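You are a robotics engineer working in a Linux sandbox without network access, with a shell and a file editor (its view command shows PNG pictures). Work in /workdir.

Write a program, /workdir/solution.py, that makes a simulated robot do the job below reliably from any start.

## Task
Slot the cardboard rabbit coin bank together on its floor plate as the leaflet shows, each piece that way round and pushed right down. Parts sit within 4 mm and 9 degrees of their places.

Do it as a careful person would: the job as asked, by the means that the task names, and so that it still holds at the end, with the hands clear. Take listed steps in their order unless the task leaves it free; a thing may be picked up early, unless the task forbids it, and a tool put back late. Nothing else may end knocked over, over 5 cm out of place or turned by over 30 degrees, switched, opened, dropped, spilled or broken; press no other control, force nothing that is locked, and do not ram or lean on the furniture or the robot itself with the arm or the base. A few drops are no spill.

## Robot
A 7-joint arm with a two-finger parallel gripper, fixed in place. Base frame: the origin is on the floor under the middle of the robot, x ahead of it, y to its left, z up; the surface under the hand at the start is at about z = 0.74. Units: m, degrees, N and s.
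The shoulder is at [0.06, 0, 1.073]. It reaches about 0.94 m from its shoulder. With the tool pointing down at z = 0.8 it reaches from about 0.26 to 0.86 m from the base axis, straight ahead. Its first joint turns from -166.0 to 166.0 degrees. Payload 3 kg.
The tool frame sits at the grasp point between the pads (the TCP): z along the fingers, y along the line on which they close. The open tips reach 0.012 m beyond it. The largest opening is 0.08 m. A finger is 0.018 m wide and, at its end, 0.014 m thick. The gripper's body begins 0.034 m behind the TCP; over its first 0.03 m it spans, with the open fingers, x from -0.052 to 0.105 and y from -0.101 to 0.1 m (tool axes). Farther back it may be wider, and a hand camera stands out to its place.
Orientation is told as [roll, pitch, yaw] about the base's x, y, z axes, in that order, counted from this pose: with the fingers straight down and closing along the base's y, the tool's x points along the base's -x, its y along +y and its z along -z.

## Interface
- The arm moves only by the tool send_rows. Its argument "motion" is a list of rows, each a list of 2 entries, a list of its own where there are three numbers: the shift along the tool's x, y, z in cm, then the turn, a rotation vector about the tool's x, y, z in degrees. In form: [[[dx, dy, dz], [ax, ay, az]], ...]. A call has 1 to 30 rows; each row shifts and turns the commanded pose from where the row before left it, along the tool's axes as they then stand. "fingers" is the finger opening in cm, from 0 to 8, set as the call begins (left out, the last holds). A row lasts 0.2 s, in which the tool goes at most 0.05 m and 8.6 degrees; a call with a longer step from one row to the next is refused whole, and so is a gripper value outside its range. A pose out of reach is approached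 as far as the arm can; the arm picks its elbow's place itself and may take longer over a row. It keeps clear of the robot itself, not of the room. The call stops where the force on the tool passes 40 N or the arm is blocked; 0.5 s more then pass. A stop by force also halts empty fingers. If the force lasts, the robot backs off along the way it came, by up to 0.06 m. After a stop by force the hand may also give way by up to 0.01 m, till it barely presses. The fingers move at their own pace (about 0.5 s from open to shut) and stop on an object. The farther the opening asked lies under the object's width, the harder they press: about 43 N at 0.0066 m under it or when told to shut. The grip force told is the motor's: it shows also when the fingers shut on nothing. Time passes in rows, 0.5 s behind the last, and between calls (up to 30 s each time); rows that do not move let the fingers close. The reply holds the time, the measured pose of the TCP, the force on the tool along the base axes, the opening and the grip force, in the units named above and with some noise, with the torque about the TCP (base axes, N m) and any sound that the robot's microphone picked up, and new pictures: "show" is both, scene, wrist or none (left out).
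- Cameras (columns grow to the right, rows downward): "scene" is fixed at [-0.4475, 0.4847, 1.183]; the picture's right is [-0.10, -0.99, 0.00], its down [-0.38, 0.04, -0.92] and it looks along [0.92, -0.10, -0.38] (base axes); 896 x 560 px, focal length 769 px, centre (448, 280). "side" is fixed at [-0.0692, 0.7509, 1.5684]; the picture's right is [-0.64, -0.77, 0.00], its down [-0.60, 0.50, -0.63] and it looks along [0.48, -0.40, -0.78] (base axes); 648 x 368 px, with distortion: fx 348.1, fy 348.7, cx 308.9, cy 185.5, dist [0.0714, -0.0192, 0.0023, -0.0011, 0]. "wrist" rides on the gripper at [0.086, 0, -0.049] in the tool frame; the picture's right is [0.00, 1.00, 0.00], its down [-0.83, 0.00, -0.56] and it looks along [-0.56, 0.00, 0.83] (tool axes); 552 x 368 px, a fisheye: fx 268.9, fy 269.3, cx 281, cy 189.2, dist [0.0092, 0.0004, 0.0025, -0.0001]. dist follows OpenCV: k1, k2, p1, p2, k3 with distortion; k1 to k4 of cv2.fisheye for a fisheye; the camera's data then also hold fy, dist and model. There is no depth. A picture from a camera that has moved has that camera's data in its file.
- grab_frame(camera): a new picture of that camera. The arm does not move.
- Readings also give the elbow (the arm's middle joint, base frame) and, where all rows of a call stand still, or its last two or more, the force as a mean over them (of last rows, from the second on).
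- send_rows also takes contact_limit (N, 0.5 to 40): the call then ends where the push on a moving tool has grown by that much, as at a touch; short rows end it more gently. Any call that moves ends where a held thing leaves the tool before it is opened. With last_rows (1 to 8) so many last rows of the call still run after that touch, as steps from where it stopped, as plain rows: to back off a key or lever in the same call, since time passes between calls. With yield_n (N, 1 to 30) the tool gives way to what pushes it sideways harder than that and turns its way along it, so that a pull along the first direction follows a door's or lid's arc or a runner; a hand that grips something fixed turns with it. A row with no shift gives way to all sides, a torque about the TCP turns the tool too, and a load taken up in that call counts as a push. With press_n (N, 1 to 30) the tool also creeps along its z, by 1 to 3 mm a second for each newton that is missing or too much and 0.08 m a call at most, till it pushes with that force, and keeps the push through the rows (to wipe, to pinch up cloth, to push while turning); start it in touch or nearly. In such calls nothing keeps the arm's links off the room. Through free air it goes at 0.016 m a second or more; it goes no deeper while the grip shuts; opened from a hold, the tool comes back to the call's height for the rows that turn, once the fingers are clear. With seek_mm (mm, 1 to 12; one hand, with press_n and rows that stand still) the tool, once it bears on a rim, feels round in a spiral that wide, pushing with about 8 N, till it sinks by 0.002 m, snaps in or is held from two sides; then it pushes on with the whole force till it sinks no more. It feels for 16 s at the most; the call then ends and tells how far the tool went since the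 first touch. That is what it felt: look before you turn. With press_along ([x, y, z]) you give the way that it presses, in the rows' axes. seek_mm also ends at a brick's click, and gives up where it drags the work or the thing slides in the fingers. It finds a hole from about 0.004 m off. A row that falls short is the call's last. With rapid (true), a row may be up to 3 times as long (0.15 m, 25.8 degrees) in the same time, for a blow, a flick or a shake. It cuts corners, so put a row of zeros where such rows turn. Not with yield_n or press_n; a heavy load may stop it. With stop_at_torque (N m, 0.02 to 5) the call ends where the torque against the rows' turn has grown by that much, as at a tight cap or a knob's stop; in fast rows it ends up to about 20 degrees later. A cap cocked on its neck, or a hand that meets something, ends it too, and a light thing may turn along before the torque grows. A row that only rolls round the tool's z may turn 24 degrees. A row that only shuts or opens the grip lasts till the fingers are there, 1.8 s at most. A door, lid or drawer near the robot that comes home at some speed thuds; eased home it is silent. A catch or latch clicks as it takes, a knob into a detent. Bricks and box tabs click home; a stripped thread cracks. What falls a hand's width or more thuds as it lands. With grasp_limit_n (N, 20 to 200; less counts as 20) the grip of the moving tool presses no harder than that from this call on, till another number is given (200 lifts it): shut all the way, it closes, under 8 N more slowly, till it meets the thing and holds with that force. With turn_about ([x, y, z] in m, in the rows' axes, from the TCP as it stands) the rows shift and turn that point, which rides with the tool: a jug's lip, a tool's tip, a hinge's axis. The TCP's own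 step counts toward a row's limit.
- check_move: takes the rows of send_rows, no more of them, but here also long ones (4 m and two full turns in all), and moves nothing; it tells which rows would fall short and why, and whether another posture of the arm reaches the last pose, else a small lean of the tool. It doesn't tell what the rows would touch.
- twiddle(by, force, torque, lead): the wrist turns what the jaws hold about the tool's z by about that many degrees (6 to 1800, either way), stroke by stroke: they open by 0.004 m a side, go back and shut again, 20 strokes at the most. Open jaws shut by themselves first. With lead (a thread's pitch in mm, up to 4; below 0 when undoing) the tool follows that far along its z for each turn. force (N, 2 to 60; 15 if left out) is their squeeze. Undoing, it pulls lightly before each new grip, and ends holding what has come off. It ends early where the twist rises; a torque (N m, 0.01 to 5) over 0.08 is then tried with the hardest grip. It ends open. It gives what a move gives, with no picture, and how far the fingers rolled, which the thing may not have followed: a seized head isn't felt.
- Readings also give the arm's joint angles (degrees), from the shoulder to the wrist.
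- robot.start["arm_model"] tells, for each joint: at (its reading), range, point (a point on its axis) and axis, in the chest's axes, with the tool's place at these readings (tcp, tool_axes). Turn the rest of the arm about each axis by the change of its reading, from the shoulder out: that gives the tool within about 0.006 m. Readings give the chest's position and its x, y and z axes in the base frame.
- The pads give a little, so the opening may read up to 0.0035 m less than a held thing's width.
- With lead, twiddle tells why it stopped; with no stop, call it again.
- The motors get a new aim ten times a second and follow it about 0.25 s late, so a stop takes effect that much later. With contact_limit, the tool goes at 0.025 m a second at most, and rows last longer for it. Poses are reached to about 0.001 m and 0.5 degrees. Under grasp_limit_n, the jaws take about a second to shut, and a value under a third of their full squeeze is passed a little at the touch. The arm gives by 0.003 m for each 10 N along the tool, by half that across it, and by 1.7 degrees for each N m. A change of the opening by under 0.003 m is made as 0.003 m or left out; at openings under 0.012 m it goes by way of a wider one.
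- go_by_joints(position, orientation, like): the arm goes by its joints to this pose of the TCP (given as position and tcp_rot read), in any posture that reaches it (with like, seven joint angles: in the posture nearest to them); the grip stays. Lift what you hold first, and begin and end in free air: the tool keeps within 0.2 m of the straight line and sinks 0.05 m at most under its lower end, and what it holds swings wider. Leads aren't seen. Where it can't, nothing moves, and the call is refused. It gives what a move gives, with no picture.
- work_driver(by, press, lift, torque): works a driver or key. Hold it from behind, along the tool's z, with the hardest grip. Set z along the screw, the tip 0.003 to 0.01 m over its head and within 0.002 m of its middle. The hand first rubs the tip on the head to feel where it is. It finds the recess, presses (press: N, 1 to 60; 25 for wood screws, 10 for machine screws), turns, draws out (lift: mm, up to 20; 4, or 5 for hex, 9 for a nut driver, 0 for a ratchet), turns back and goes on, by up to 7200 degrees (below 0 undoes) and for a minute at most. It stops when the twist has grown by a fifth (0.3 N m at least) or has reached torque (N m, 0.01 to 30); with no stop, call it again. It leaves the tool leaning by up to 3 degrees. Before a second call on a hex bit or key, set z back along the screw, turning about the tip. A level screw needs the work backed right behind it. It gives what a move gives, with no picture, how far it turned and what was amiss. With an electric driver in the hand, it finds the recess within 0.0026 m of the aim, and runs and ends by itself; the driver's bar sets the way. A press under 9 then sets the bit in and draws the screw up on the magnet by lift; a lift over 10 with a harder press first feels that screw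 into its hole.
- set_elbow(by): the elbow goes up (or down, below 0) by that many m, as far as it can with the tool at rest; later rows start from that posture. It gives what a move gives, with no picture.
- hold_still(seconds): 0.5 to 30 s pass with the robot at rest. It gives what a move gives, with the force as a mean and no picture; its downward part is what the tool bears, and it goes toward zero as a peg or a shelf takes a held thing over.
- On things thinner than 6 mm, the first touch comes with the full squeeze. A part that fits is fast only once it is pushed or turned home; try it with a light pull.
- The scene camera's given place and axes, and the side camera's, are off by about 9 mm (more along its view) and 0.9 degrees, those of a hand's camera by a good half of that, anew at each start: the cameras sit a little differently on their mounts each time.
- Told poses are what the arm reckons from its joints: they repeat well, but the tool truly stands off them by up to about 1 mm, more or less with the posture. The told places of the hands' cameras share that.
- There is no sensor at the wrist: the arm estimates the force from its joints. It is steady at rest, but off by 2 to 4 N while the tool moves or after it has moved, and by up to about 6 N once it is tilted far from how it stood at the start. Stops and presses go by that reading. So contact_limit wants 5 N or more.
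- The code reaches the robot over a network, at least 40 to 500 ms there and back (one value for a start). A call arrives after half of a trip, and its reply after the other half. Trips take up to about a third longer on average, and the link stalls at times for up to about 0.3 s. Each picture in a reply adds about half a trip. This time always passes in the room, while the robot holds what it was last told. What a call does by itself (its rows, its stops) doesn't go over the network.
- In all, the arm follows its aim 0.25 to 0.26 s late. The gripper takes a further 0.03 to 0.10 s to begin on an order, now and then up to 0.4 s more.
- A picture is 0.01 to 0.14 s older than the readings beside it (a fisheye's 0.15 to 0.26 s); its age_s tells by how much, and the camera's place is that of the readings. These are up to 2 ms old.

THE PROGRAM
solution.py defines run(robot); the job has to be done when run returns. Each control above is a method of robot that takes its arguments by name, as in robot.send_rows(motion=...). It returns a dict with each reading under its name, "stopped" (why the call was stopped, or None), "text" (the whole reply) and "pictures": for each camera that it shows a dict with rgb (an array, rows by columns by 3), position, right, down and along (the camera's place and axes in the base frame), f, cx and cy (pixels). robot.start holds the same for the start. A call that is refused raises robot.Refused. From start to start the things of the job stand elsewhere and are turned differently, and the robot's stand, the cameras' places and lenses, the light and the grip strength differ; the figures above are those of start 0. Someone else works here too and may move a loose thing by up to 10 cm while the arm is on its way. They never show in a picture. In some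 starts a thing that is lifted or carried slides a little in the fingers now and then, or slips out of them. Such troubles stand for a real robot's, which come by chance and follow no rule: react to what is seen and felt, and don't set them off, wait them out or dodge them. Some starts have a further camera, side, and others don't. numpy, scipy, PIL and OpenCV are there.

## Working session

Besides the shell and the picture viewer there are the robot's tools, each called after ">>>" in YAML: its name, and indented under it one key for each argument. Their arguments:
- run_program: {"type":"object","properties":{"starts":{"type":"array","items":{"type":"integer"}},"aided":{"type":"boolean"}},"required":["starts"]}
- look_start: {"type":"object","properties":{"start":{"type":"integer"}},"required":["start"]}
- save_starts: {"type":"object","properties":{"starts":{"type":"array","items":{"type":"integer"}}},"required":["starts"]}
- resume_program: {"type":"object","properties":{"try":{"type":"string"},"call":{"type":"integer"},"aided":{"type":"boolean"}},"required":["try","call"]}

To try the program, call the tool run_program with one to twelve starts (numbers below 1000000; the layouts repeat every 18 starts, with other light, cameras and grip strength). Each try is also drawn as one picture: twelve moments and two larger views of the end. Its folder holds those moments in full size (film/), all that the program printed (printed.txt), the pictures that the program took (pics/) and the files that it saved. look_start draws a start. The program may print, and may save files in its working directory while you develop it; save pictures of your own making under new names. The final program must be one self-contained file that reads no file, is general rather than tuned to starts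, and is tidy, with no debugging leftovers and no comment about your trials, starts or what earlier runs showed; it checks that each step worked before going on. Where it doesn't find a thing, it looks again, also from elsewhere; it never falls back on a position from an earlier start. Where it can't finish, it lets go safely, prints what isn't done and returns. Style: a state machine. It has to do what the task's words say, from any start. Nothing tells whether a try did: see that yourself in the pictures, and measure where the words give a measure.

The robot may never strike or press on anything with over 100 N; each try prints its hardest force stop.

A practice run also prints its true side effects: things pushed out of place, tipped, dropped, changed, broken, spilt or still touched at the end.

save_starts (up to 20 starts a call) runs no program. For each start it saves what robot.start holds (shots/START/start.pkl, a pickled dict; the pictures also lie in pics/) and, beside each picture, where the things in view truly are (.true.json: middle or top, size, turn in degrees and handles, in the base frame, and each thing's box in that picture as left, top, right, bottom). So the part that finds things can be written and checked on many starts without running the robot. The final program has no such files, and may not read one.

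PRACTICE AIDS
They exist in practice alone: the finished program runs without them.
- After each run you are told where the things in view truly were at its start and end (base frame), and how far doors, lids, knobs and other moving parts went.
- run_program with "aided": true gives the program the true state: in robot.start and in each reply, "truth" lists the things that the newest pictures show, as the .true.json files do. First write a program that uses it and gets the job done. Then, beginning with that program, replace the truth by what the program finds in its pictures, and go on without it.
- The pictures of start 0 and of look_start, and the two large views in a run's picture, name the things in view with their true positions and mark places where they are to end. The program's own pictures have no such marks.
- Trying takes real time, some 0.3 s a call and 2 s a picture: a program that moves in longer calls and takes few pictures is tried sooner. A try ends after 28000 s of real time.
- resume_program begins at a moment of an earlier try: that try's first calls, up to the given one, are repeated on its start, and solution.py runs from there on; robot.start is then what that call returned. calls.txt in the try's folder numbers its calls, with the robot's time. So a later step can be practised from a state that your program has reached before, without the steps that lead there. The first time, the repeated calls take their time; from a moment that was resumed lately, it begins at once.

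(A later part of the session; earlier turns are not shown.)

View /workdir/v/filled.png

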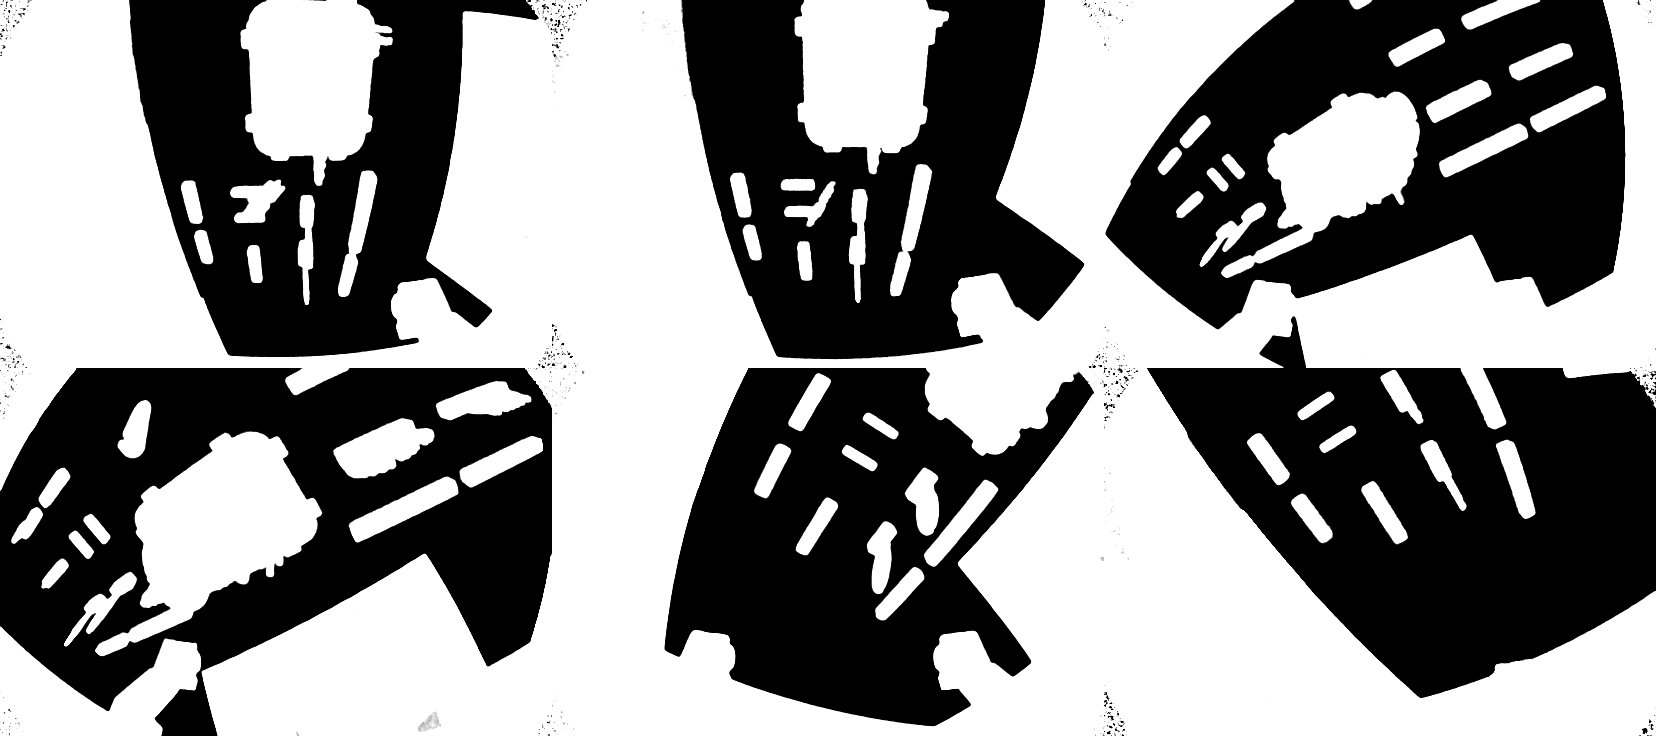

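```bash
cd /workdir; wc -l src/*.py; cat build_dev.sh; cat src/g_job.py
```

```text
    72 src/a_head.py
   214 src/b_parts.py
   212 src/c_view.py
   132 src/d_arm.py
   159 src/e_fit.py
   179 src/f_find.py
   177 src/f_grips.py
   651 src/g_job.py
    50 src/x_dev.py
    29 src/x_drop.py
    98 src/x_exp1.py
    57 src/x_exp2.py
    37 src/x_exp3.py
    35 src/x_exp4.py
    17 src/x_exp5.py
    28 src/x_exp6.py
    37 src/x_slide.py
  2184 total
cat src/a_head.py src/b_parts.py src/c_view.py src/d_arm.py src/e_fit.py src/f_find.py src/f_grips.py src/g_job.py src/x_dev.py $1 > solution.py && python -c "import solution"


# ---------------------------------------------------------------- the job

FAST, SLOW, CREEP = 45, 8, 2
BOARD_HEIGHT = 747
EASY_REACH, MOST_DRAWN = 645, 43
PROBES = [(0, 0), (0, 0.7), (0, -0.7), (1.2, 0), (-1.2, 0), (0, 1.4), (0, -1.4)]
MOST_SETBACKS, MOST_GRASPS, MOST_MEASURES = 8, 10, 3


class Surprise(Exception):
    """Something did not go as planned; the job goes on by way of the state `recover`."""


def raised(pose, height):
    return shift(z=max(height - pose[2, 3], 0)) @ pose


def displaced(pose, six):
    """A pose shifted, and turned about its own origin, along the board's axes."""
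    return shift(*pose[:3, 3]) @ twist(six) @ shift(*-pose[:3, 3]) @ pose


class Job:
    """The state machine. Each state is a method that returns the next one."""

    def __init__(self, robot):
        self.arm = Arm(robot)
        self.pieces, self.fixtures = leaflet(), list(STOPS)
        self.start_view = View(robot.start["pictures"]["wrist"], self.arm.pose, self.arm.opening)
        self.camera = inv(self.arm.pose) @ self.start_view.told
        self.mount = np.eye(4)
        self.board = self.scene = self.piece = self.grip = self.hold = self.held = self.aside = None
        self.spots, self.hints, self.taken = [], [], FLAT
        self.drawn = self.felt = 0.0
        self.blocked = False
        self.setbacks = self.grasps = self.measures = 0
        self.resume = self.locate

    def run(self):
        state = self.locate
        while state:
            self.enter(state)  #DBG
            try:
                state = state()
            except (Surprise, self.arm.robot.Refused) as surprise:
                print(f"{state.__name__}, {self.piece.name if self.piece else 'board'}: {str(surprise)[:60]}")
                self.setbacks += 1
                state = self.recover if self.setbacks <= MOST_SETBACKS else self.leave
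        undone = [piece.name for piece in self.pieces if not piece.seated]
        print("Not done: " + ", ".join(undone) if undone else "The rabbit is put together.")

    # ------------------------------------------------------------ moving

    @property
    def here(self):
        return inv(self.board) @ self.arm.pose

    @property
    def aim(self):
        return inv(self.board) @ self.arm.aim

    @property
    def holding(self):
        if self.hold is None:
            return False
        least, most = (-3.6, 1.5) if self.grip.span == CARD else (-7, 4)
        return least < self.arm.opening - self.grip.span < most

    def bodies(self, but=None):
        return self.fixtures + [(piece.kind, piece.pose) for piece in self.pieces
                                if piece.pose is not None and piece is not but]

    def room(self, *tools):
        return min(self.arm.posture(self.board @ tool)[1] for tool in tools)

    def reachable(self, tools):
        return max(tools, key=lambda tool: min(self.room(tool), 8))

    def feel(self, *legs, **options):
        """A move that may end early; tells why it did."""
        return self.arm.move(*[(self.board @ pose, step) for pose, step in legs], **options)

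    def go(self, *legs, **options):
        why = self.feel(*legs, **options)
        if why:
            raise Surprise(why)

    def clear_height(self, start, goal):
        """How high the tool has to be to pass over all that stands near its way."""
        way = np.linspace(start[:2, 3], goal[:2, 3], 12)
        top = 115 if any(piece.pose is None for piece in self.pieces) else 40
        for slab, pose in self.bodies(self.piece if self.hold is not None else None):
            rim = apply(pose, slab.rim)
            if norm(rim[::8, None, :2] - way, axis=2).min() < 140:
                top = max(top, rim[:, 2].max())
        hanging = max(tool[2, 3] - lowest(tool, self.arm.opening) for tool in (start, goal))
        if self.hold is not None:
            hanging = max(hanging, *(tool[2, 3] - apply(tool @ self.hold, self.piece.kind.rim)[:, 2].min() + 12
                                     for tool in (start, goal)))
        return top + hanging + 22

    def way_to(self, goal):
        height = self.clear_height(self.aim, goal)
        return [(raised(self.aim, height), FAST), (raised(goal, height), FAST), (goal, 30)]

    def mind_elbow(self):
        if abs(self.arm.reading["joint angles"][2]) > 40:
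            self.feel((raised(self.aim, self.clear_height(self.aim, self.aim) + 50), FAST))
            self.arm.unwind()

    # ------------------------------------------------------------ looking

    def picture(self, *legs, **options):
        self.go(*legs, show="wrist", **options)
        view = View(self.arm.reading["pictures"]["wrist"], self.arm.pose, self.arm.opening, self.start_view.cast)
        view.pose = inv(self.board) @ view.told @ self.mount
        return view

    def scene_picture(self, *legs):
        self.go(*legs, show="scene")
        view = View(self.arm.reading["pictures"]["scene"], self.arm.pose, self.arm.opening, 1, self.scene and self.scene.told)
        view.pose = inv(self.board) @ view.told
        return view

    def look(self, *legs, **options):
        """Moves, takes a picture and sets the board's place by it; a change has to show twice."""
        view = self.picture(*legs, **options)
        for _ in range(3):
            expected = view.pose
            if fit_grid(view):
                self.board = view.told @ self.mount @ inv(view.pose)
                if gap(expected, view.pose)[0] < 3:
                    return view
            view = self.picture()
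        raise Surprise("the board is not where it was")

    def look_from(self, eyes, **options):
        return [self.look(*self.way_to(eye), **options) for eye in eyes]

    def eye(self, place, heading, target=None):
        """The tool's pose with the camera at a place; with a target, leaned most of the way toward it."""
        pose = upright(heading)
        if target is not None:
            axis = np.cross((pose @ self.camera)[:3, 2], unit(np.subtract(target, place)))
            pose = turn(*np.degrees(axis) * 0.8) @ pose
        pose = shift(*place - (pose @ self.camera @ self.mount)[:3, 3]) @ pose
        return raised(pose, self.clear_height(pose, pose))

    def eyes_round(self, centre, out, up):
        """Tool poses in a ring round a point, as far as the arm and the leaflet allow."""
        eyes = [self.eye(centre + apply(turn(z=heading), (out, 0, up)), heading, centre)
                for heading in range(-210, 121, 30)]
        return [eye for eye in eyes if (eye @ self.camera)[1, 3] < BOARD_Y[1] + 25 and self.room(eye) > 8]

    def eyes_on(self, piece, count):
        """The tool poses that show most of a piece."""
        centre = middle(piece.kind, piece.pose)

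        def shown(eye):
            view = copy(self.start_view)
            view.pose = eye @ self.camera
            tangents = silhouette(view, piece.kind, piece.pose, self.bodies(piece))[2]
            return norm(tangents, axis=1).sum() * abs(unit(view.pose[:3, 3] - centre) @ piece.pose[:3, 1])

        return sorted(self.eyes_round(centre, 150, 130), key=shown, reverse=True)[:count]

    def overview(self, tool):
        view = self.picture(*self.way_to(tool))
        return view if find_board(view) else None

    def find_again(self):
        for x, y, z in ((0, -150, 230), (0, -150, 330), (150, -200, 330), (-150, -200, 330)):
            tool = shift(x, y, z) @ upright(-90)
            view = self.overview(raised(tool, self.clear_height(tool, tool)))
            if view:
                self.board = view.told @ self.mount @ inv(view.pose)
                return
        raise Surprise("the board is not in sight")

    # ------------------------------------------------------------ the board and the kit

    def first_views(self):
        if not self.setbacks:
            self.start_view.pose = inv(self.board) @ self.start_view.told
            yield self.start_view
        for bearing in self.arm.bearing(self.arm.pose) + np.array([0, -25, -50, 15, -75]):
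            yield self.picture((turn(z=bearing) @ shift(450, 0, 330) @ upright(180), FAST))

    def locate(self):
        """Finds the board, in the first picture or else from places over the table."""
        self.board = shift(z=BOARD_HEIGHT)
        view = next(filter(find_board, self.first_views()), None)
        if view is None:
            raise Surprise("the board is not in sight")
        self.board = view.told @ inv(view.pose)
        return self.calibrate

    def calibrate(self):
        """Finds how the camera sits on the hand. Views between which only the wrist rolls count most."""
        spot = shift(0, -100, 175 + 15 * self.setbacks)
        stands = [(spot @ upright(heading), 1) for heading in (-180, -90, 0)]
        for leans in ((-22, -17, -12), (28, 22, 16)):
            tools = [spot @ shift(y=2.5 * lean) @ turn(x=lean) @ upright(-90) for lean in leans]
            stands.append((self.reachable(tools), 0.4))
        views = [(self.overview(tool), weight) for tool, weight in stands]
        if not all(view for view, _ in views):
            raise Surprise("the board is not in sight")

        def misfit(x):
            return np.concatenate([
                untwist(inv(self.board @ twist(x[6:]) @ view.pose) @ view.told @ twist(x[:6]))
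                * (1, 1, 1, 5, 5, 5) * weight for view, weight in views])

        x = solve(misfit, np.zeros(12), 100)
        if abs(misfit(x)).max() > 2:
            raise Surprise("the views disagree")
        self.mount, self.board = twist(x[:6]), self.board @ twist(x[6:])
        return self.draw_nearer

    def slide_board(self, edge, by):
        """Slides the board along its y, with the corners of both fingertips behind an edge."""
        way = np.sign(by)
        touch = edge @ upright(-90) @ shift(9 * way, 0, -12)
        behind = shift(y=-7 * way) @ touch
        self.look(*self.way_to(shift(z=30) @ behind), fingers=8)
        before = self.board
        self.go((behind, 4), contact_limit=10)
        self.feel((shift(y=by + 2.5 * way) @ touch, CREEP))
        off = shift(y=-7 * way) @ self.aim
        self.go((off, SLOW), (shift(z=30) @ off, SLOW))
        self.find_again()
        self.drawn += (inv(self.board) @ before)[1, 3]

    def draw_nearer(self):
        """Draws the board closer, by the plate's far stops, if its last row is at the arm's full stretch."""
        self.resume = self.draw_nearer
        for _ in range(3):
            too_far = -apply(inv(self.board), self.arm.points[1])[1] - EASY_REACH
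            by = min(too_far, MOST_DRAWN - self.drawn)
            if by > 5:
                self.slide_board(shift(0, PLATE_HALF[1] + 8, 2.5), -by)
        return self.survey

    def survey(self):
        """Finds the pieces from four places over each half of the board, and from others if need be."""
        self.resume = self.survey
        views = []
        for x in (240, 170):
            for side, heading in ((1, 180), (-1, 0)):
                stands = [[((side * (x - 120), y, 250), heading) for y in (70, 40, 10, -20, -50)],
                          [((side * x, y, 300), -90, (side * x, y + 10, 0)) for y in (-60, -100, -140)],
                          [((side * x, y, 230), -90, (side * x, 40, 50)) for y in (-130, -160, -190)],
                          [((side * x, y, 200), -90, (side * x, -110, 20)) for y in (-290, -260, -230)]]
                eyes = [self.reachable([self.eye(*stand) for stand in options]) for options in stands[::side]]
                views += self.look_from([eye for eye in eyes if self.room(eye) > 3], fingers=8)
            self.fixtures += find_kit(views, [piece for piece in self.missing if piece.kind is not BACK], self.bodies())
            for piece in self.missing:
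                if piece.kind is BACK:
                    self.find_back(piece, views)
            if not self.missing:
                break
        for first, second in zip(self.pieces, self.pieces[1:]):
            if first.kind is second.kind and self.distance(first) > self.distance(second):
                first.pose, second.pose = second.pose, first.pose
        self.scene = self.scene_picture(*self.way_to(shift(0, -150, 330) @ upright(-90)))
        register(self.scene, self.bodies())
        self.scene.told = self.board @ self.scene.pose
        return self.choose

    def distance(self, piece):
        return np.inf if piece.pose is None else norm((self.board @ piece.pose)[:2, 3] - self.arm.points[1, :2])

    @property
    def missing(self):
        return [piece for piece in self.pieces if piece.pose is None]

    def find_back(self, piece, views):
        pose = find_loose(views, BACK, self.bodies(), (BOARD_X[0], BOARD_Y[0], 0), (BOARD_X[1], BOARD_Y[1], 40))
        if pose is not None:
            piece.pose = nearest_twin(BACK, pose, FLAT)
            self.fixtures += holder(BACK, pose)

    # ------------------------------------------------------------ one piece

    def choose(self):
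        self.piece = next((piece for piece in self.pieces if not piece.seated), None)
        self.setbacks = self.grasps = 0
        if self.piece is None:
            return self.push_back
        self.resume = self.miss
        self.mind_elbow()
        return self.miss if self.piece.pose is None else self.inspect

    def inspect(self):
        """Takes a close look at the piece in its holder."""
        piece = self.piece
        views = self.look_from(self.eyes_on(piece, 1), fingers=wide(piece.kind.grips[0]) / 10)
        pose, share = fit_outline(views, piece.kind, piece.pose, LYING if piece.kind is BACK else STANDING,
                                  self.bodies(piece))
        self.note("inspect", piece.pose, pose, share)  #DBG
        if share < 0.35:
            raise Surprise("not where it was")
        piece.pose = pose
        return self.plan

    def fits(self, world, margin, *stops):
        """Whether the open hand can come to each stop, given as (the piece's pose, grip), and rise from there."""
        tools = [(pose @ grip.pose, wide(grip)) for pose, grip in stops]
        ways = [(shift(z=up) @ tool @ shift(z=-back), opening) for back, up in ((0, 0), (40, 0), (0, 25), (15, 0), (40, 40))
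                for tool, opening in tools]
        return (all(tilt(tool) < MOST_TILT and lowest(tool, opening) > 0.3 for tool, opening in tools)
                and all(clearance(tool, opening, world) > margin for tool, opening in ways)
< truncated lines 335-380 >
....look(*self.way_to(above), fingers=wide(grip) / 10)
        self.go((tool, 5), contact_limit=10)
        for _ in range(3):
            if not self.feel(fingers=0, grasp_limit_n=200 if grip.span == CARD else 20):
                break
            self.go(fingers=wide(grip) / 10)
            self.go((tool, 5), contact_limit=10)
        off = untwist(inv(self.here) @ tool)
        self.hold = twist(off * (1, 0, 1, 0, 1, 0)) @ inv(grip.pose)
        if not self.holding:
            raise Surprise("not in the fingers")
        self.held, self.measures = self.picture(), 0
        return self.carry if self.aside is None else self.stand_aside

    def place(self):
        """The piece's seat as the pieces that it slots into really stand."""
        piece, planned, real = self.piece, [], []
        for other in self.pieces:
            if other.name in piece.into:
                foot = apply(other.seat, apply(inv(other.seat), piece.seat[:3, 3]) * (1, 0, 1))
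                joint = [foot, foot + (0, 0, piece.kind.entry)]
                planned += list(apply(inv(piece.seat), joint))
                real += list(apply(other.pose @ inv(other.seat), joint))
        six = solve(lambda six: (apply(piece.seat @ twist(six), planned) - real).ravel(), np.zeros(6), 20, rounds=2)
        return piece.seat @ twist(six)

    def carry_to(self, pose):
        """Lifts the piece out of where it is, takes it to a pose and looks at it there."""
        lifted = shift(z=25) @ self.aim
        goal = pose @ inv(self.hold)
        clear = self.clear_height(self.aim, goal)
        view = self.look((lifted, SLOW), (raised(lifted, clear), FAST), (raised(goal, clear), FAST), (goal, 25))
        if not self.holding:
            raise Surprise("it left the fingers")
        view.pose = self.camera @ self.mount
        return view

    def carry(self):
        """Takes the piece over its seat and checks that it has not moved in the fingers."""
        kind = self.piece.kind
        view = self.carry_to(displaced(self.place(), kind.way[0]))
        if self.measures >= MOST_MEASURES:
            return self.insert
        if self.grip.span != CARD:
            return self.reseat(*find_pinched(view, kind, self.hold), 3) or self.insert
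        alike = likeness(self.held, view, kind, self.hold)
        self.note("alike", self.hold, self.hold, alike)  #DBG
        return self.measure if alike < (0.25 if self.measures else 0.7) else self.insert

    def reseat(self, hold, share, least):
        """Takes on a measured hold if the piece has moved by more than the least, and then gives the next state."""
        piece = self.piece
        self.measured(hold, share)  #DBG
        if share < 0.35:
            raise Surprise("not seen in the fingers")
        if apart(piece.kind, hold, self.hold) < least:
            return None
        self.hold, self.grip = hold, Grip(inv(hold), self.grip.span)
        self.measures += self.grip.span != CARD
        reaches = self.fits(cloud(self.bodies(piece)), -3, (shift(z=piece.kind.drop) @ piece.seat, self.grip))
        return self.carry if reaches else self.recover

    def showing(self):
        """Two tool poses, half a turn apart, in which the fixed camera sees the held piece against the bare board."""
        view, options = self.scene, []
        view.pose = inv(self.board) @ view.told
        cover = view.cover(self.bodies(self.piece))
        ball = np.array(list(product(range(-45, 46, 15), range(-45, 46, 15), range(-75, 1, 15))))
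        for x, y in product(range(-350, 351, 50), range(-200, 0, 45)):
            spot = shift(x, y) @ upright(0)
            for height in self.clear_height(spot, spot) + np.array([10, 50]):
                away, points = (x, y, height) - view.pose[:3, 3], ball + (x, y, height)
                pixels = view.project(points)
                flaw = sample(cover, pixels).mean() + 0.5 * (~view.against_board(points)).mean() + norm(away) / 2000
                bearing = np.degrees(np.arctan2(away[1], away[0]))
                options += [(flaw, [shift(x, y, height) @ upright(bearing + askew + half) for half in (0, 180)])
                            for askew in (70, 110) if view.shows(pixels).all()]
        options.sort(key=lambda option: option[0])
        return next((tools for _, tools in options if self.room(*tools) > 8), [])

    def measure(self):
        """Shows the piece to the fixed camera from both sides, to find how it now sits in the fingers."""
        piece, views, covers = self.piece, [], []
        self.measures += 1
        for tool in self.showing():
            view = self.scene_picture(*([(tool, FAST)] if views else self.way_to(tool)))
            covers.append(view.cover(self.bodies(piece)))
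            view.pose, view.board_warmth = inv(self.arm.pose) @ view.told, self.scene.board_warmth
            views.append(view)
        if not views:
            raise Surprise("no place to show it")
        self.held, blocked, self.blocked = self.picture(), self.blocked, False
        return self.reseat(*find_hold(views, covers, piece.kind, self.hold), 0 if blocked else 3) or self.carry

    def insert(self):
        """Feels the piece down, a little aside where it is blocked."""
        kind, place = self.piece.kind, self.place()
        if kind.way[1:]:
            self.go(*[(displaced(place, six) @ inv(self.hold), 4) for six in kind.way[1:]], contact_limit=14)
        tool = place @ inv(self.hold)
        up = place[:3, abs(place[2, :3]).argmax()]
        up = up * np.sign(up[2])
        along = unit(np.cross(tool[:3, 1], up))
        home = np.clip(kind.entry - 2, 2.2, 11)
        for x, y in PROBES:
            aside = x * along + y * np.cross(up, along)
            if x or y:
                self.go((shift(*up * 3) @ self.aim, SLOW), (shift(*aside + up * (self.felt + 3)) @ tool, SLOW))
            self.feel((shift(*aside + up * (kind.drop or -2.5)) @ tool, CREEP), contact_limit=8)
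            self.felt = (self.here - tool)[:3, 3] @ up
            self.note("lower", shift(*aside) @ tool, self.here, self.felt)  #DBG
            if not self.holding:
                raise Surprise("it left the fingers")
            if self.felt < home:
                return self.release
        if kind is BACK and self.felt < 20:
            return self.release
        if self.measures >= MOST_MEASURES or self.grip.span != CARD:
            raise Surprise("blocked")
        self.blocked = True
        self.go((shift(*up * kind.entry) @ self.aim, SLOW))
        return self.measure

    def let_go(self, pose, away, opening):
        """Opens the fingers and draws them off the piece, which is left at a pose."""
        self.go(fingers=opening / 10)
        self.piece.pose, self.hold = pose, None
        self.go((away, SLOW))

    def release(self):
        piece = self.piece
        place = piece.seat if piece.into[0] in ("muzzle", "face") else self.place()
        self.go((shift(z=max(piece.kind.drop, self.felt)) @ place @ inv(self.hold), SLOW))
        if self.grip.span == CARD:
            self.let_go(place, shift(z=45) @ self.aim, CARD + 4.5)
        else:
            self.let_go(place, self.aim @ shift(z=-45), 80 if self.grip.span > 55 else wide(self.grip))
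        return self.press if piece.kind.drop else self.verify

    def press(self):
        """Pushes down, with shut fingertips, a piece that the hand could not take all the way."""
        piece = self.piece
        top = piece.kind.rim[abs(piece.kind.rim[:, 0]) < 2, 2].max()
        touch = shift(*apply(piece.pose, (0, 0, top))) @ turn(y=-15) @ upright(0) @ shift(z=-12)
        self.look(*self.way_to(touch @ shift(z=-15)), fingers=0)
        self.feel((shift(z=-5) @ touch, CREEP), contact_limit=8)
        self.note("press", touch, self.here, 0)  #DBG
        self.go((touch @ shift(z=-25), SLOW))
        return self.verify

    def at_home(self, pose):
        off = untwist(pose @ inv(self.piece.seat))
        way = middle(self.piece.kind, pose) - middle(self.piece.kind, self.piece.seat)
        return way[2] < 2 and norm(way) < 4 and norm(off[3:]) < 8

    def verify(self):
        """Looks whether the piece is right down, and how the pieces that will bear others stand."""
        piece = self.piece
        views = self.look_from(self.eyes_on(piece, 2))
        guesses = [nearest_twin(piece.kind, piece.pose, piece.seat)] + [shift(z=up) @ self.place() for up in (0, 4, 8)]
        fits = [fit_outline(views, piece.kind, guess, SEATED, self.bodies(piece)) for guess in guesses]
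        for pose, share in fits:  #DBG
            self.note("verify", piece.seat, pose, share)  #DBG
        pose, share = max(fits, key=lambda fit: fit[1] + 0.1 * self.at_home(fit[0]))
        if share < 0.3 or not self.at_home(pose):
            raise Surprise("not seen in its place")
        piece.seated, piece.pose = True, self.place()
        for other in self.pieces:
            if other.seated and other.kind in (PAW, MUZZLE, FACE):
                pose, share = fit_outline(views, other.kind, other.pose, SEATED, self.bodies(other))
                self.note("bearer " + other.name, other.seat, pose, share)  #DBG
                if share > 0.5:
                    other.pose = pose
        return self.choose

    # ------------------------------------------------------------ setbacks

    def recover(self):
        """Gets the hand clear and finds the board anew."""
        piece = self.piece
        if self.hold is not None and not self.holding:
            piece.pose, self.hold = self.here @ self.hold, None
        self.arm.aim = self.arm.pose
        if self.hold is None and self.arm.opening < 15:
            self.go(fingers=1.5)
        self.feel((shift(z=25 + (piece.kind.entry if self.holding else 10)) @ self.aim, SLOW))
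        self.mind_elbow()
        if self.resume == self.locate:
            return self.locate
        self.find_again()
        if not self.holding:
            return self.resume
        world = cloud(self.bodies(piece))
        places = (self.free_place(self.grip, stance, world) for stance in regrips(piece).stances_for(self.grip))
        self.aside = next((place for place in places if place is not None), None)
        return self.carry if self.aside is None else self.stand_aside

    def stand_aside(self):
        """Leaves the piece on the bare board, where it can be seen and gripped anew."""
        self.carry_to(shift(z=35) @ self.aside)
        self.feel((shift(z=-2) @ self.aside @ inv(self.hold), CREEP), contact_limit=6)
        self.note("down", self.aside @ inv(self.hold), self.here, 0)  #DBG
        self.let_go(self.aside, self.aim @ shift(z=-45), wide(self.grip))
        return self.miss

    def drag(self):
        """Draws a piece that no grip can take toward the open board, under the shut fingertips."""
        piece = self.piece
        world = cloud(self.bodies(piece))
        options = product(ways_out(piece.kind, piece.pose, world)[:15],
                          islice((touch for touch in touches(piece.kind, piece.pose, world[::2]) if self.room(touch) > 3), 20))
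        way, touch = next((option for option in options if self.passes(world, *option)), (None, None))
        if touch is None:
            raise Surprise("no finger gets at it")
        self.note("drag", np.eye(4), shift(*way), tilt(touch))  #DBG
        self.look(*self.way_to(touch @ shift(z=-40)), fingers=0)
        self.feel((touch @ shift(z=-10), 5), (shift(z=-12) @ touch, CREEP), contact_limit=6)
        self.note("touch", touch, self.here, 0)  #DBG
        pressed = shift(z=-1.5) @ self.here
        self.feel((pressed, CREEP), (shift(*way) @ pressed, 4), contact_limit=14)
        piece.pose = shift(*(self.here - pressed)[:3, 3]) @ piece.pose
        self.go((self.aim @ shift(z=-40), SLOW))
        return self.miss

    def passes(self, world, way, touch):
        """Whether the shut hand can come to a touch, go a way from there and draw back at its end."""
        tools = [shift(*part * way) @ touch @ shift(z=-back)
                 for part, back in ((0.3, 0), (1, 0), (0.6, 0), (0, 20), (0, 40), (1, 40))]
        return all(clearance(tool, 0, world) > 0.5 for tool in tools) and self.room(*tools[1::3]) > 1

    def miss(self):
        """Lists where to look for the piece: round the place where it was last, then all over the board."""
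        piece = self.piece
        last = FLAT if piece.pose is None else piece.pose
        spot = middle(piece.kind, last)[:2]
        others = np.array(list(product(range(-320, 321, 160), (-130, 20))))
        self.spots = [spot, *others[np.argsort(norm(others - spot, axis=1))]]
        self.hints = [last, self.taken] + [shift(z=height) @ self.place() for height in np.arange(0, piece.kind.entry + 8, 5)]
        return self.search

    def search(self):
        """Looks for the piece from all round the next spot."""
        piece = self.piece
        if not self.spots:
            return self.push_back
        x, y = self.spots.pop(0)
        self.mind_elbow()
        eyes = self.eyes_round(np.array([x, y, 20]), 130, 200)
        if len(eyes) < 2:
            return self.search
        views = self.look_from(eyes[::max(round(len(eyes) / 5), 1)], fingers=8)
        box = (x - 140, y - 140, 0), (x + 140, y + 140, 210)
        pose = find_loose(views, piece.kind, self.bodies(piece), *box, self.hints, least=0.45)
        self.found(pose)  #DBG
        if pose is None:
            return self.search
        piece.pose = nearest_twin(piece.kind, pose, self.hints[0])
        return self.examine

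    def examine(self):
        """Takes a close look at a piece that was searched for."""
        piece, kind = self.piece, self.piece.kind
        views = self.look_from(self.eyes_on(piece, 3))
        spread = FREE if levelled(kind, piece.pose) is None else LYING
        pose, share = fit_outline(views, kind, piece.pose, spread, self.bodies(piece))
        self.note("examine", piece.pose, pose, share)  #DBG
        home = self.at_home(nearest_twin(kind, pose, piece.seat))
        if share < (0.35 if home else 0.45):
            piece.pose = self.hints[0]
            return self.search
        piece.pose = pose
        return self.verify if home else self.plan

    # ------------------------------------------------------------ the end

    def push_back(self):
        """Puts the board back where it was."""
        self.resume = self.push_back
        for _ in range(4):
            if self.drawn > 2.5:
                self.slide_board(shift(0, BOARD_Y[0], -3.5) @ turn(x=-15), self.drawn)
        return self.leave

    def leave(self):
        """Puts down what the hand still holds and takes the hand clear."""
        if self.holding:
            low = shift(0, -140, 14) @ shift(*-self.aim[:3, 3]) @ self.aim
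            self.feel(*self.way_to(raised(low, 130)))
            self.feel((low, 5), contact_limit=8)
            self.feel(fingers=wide(self.grip) / 10)
        self.feel((raised(self.aim, 330), FAST))
        return None
```

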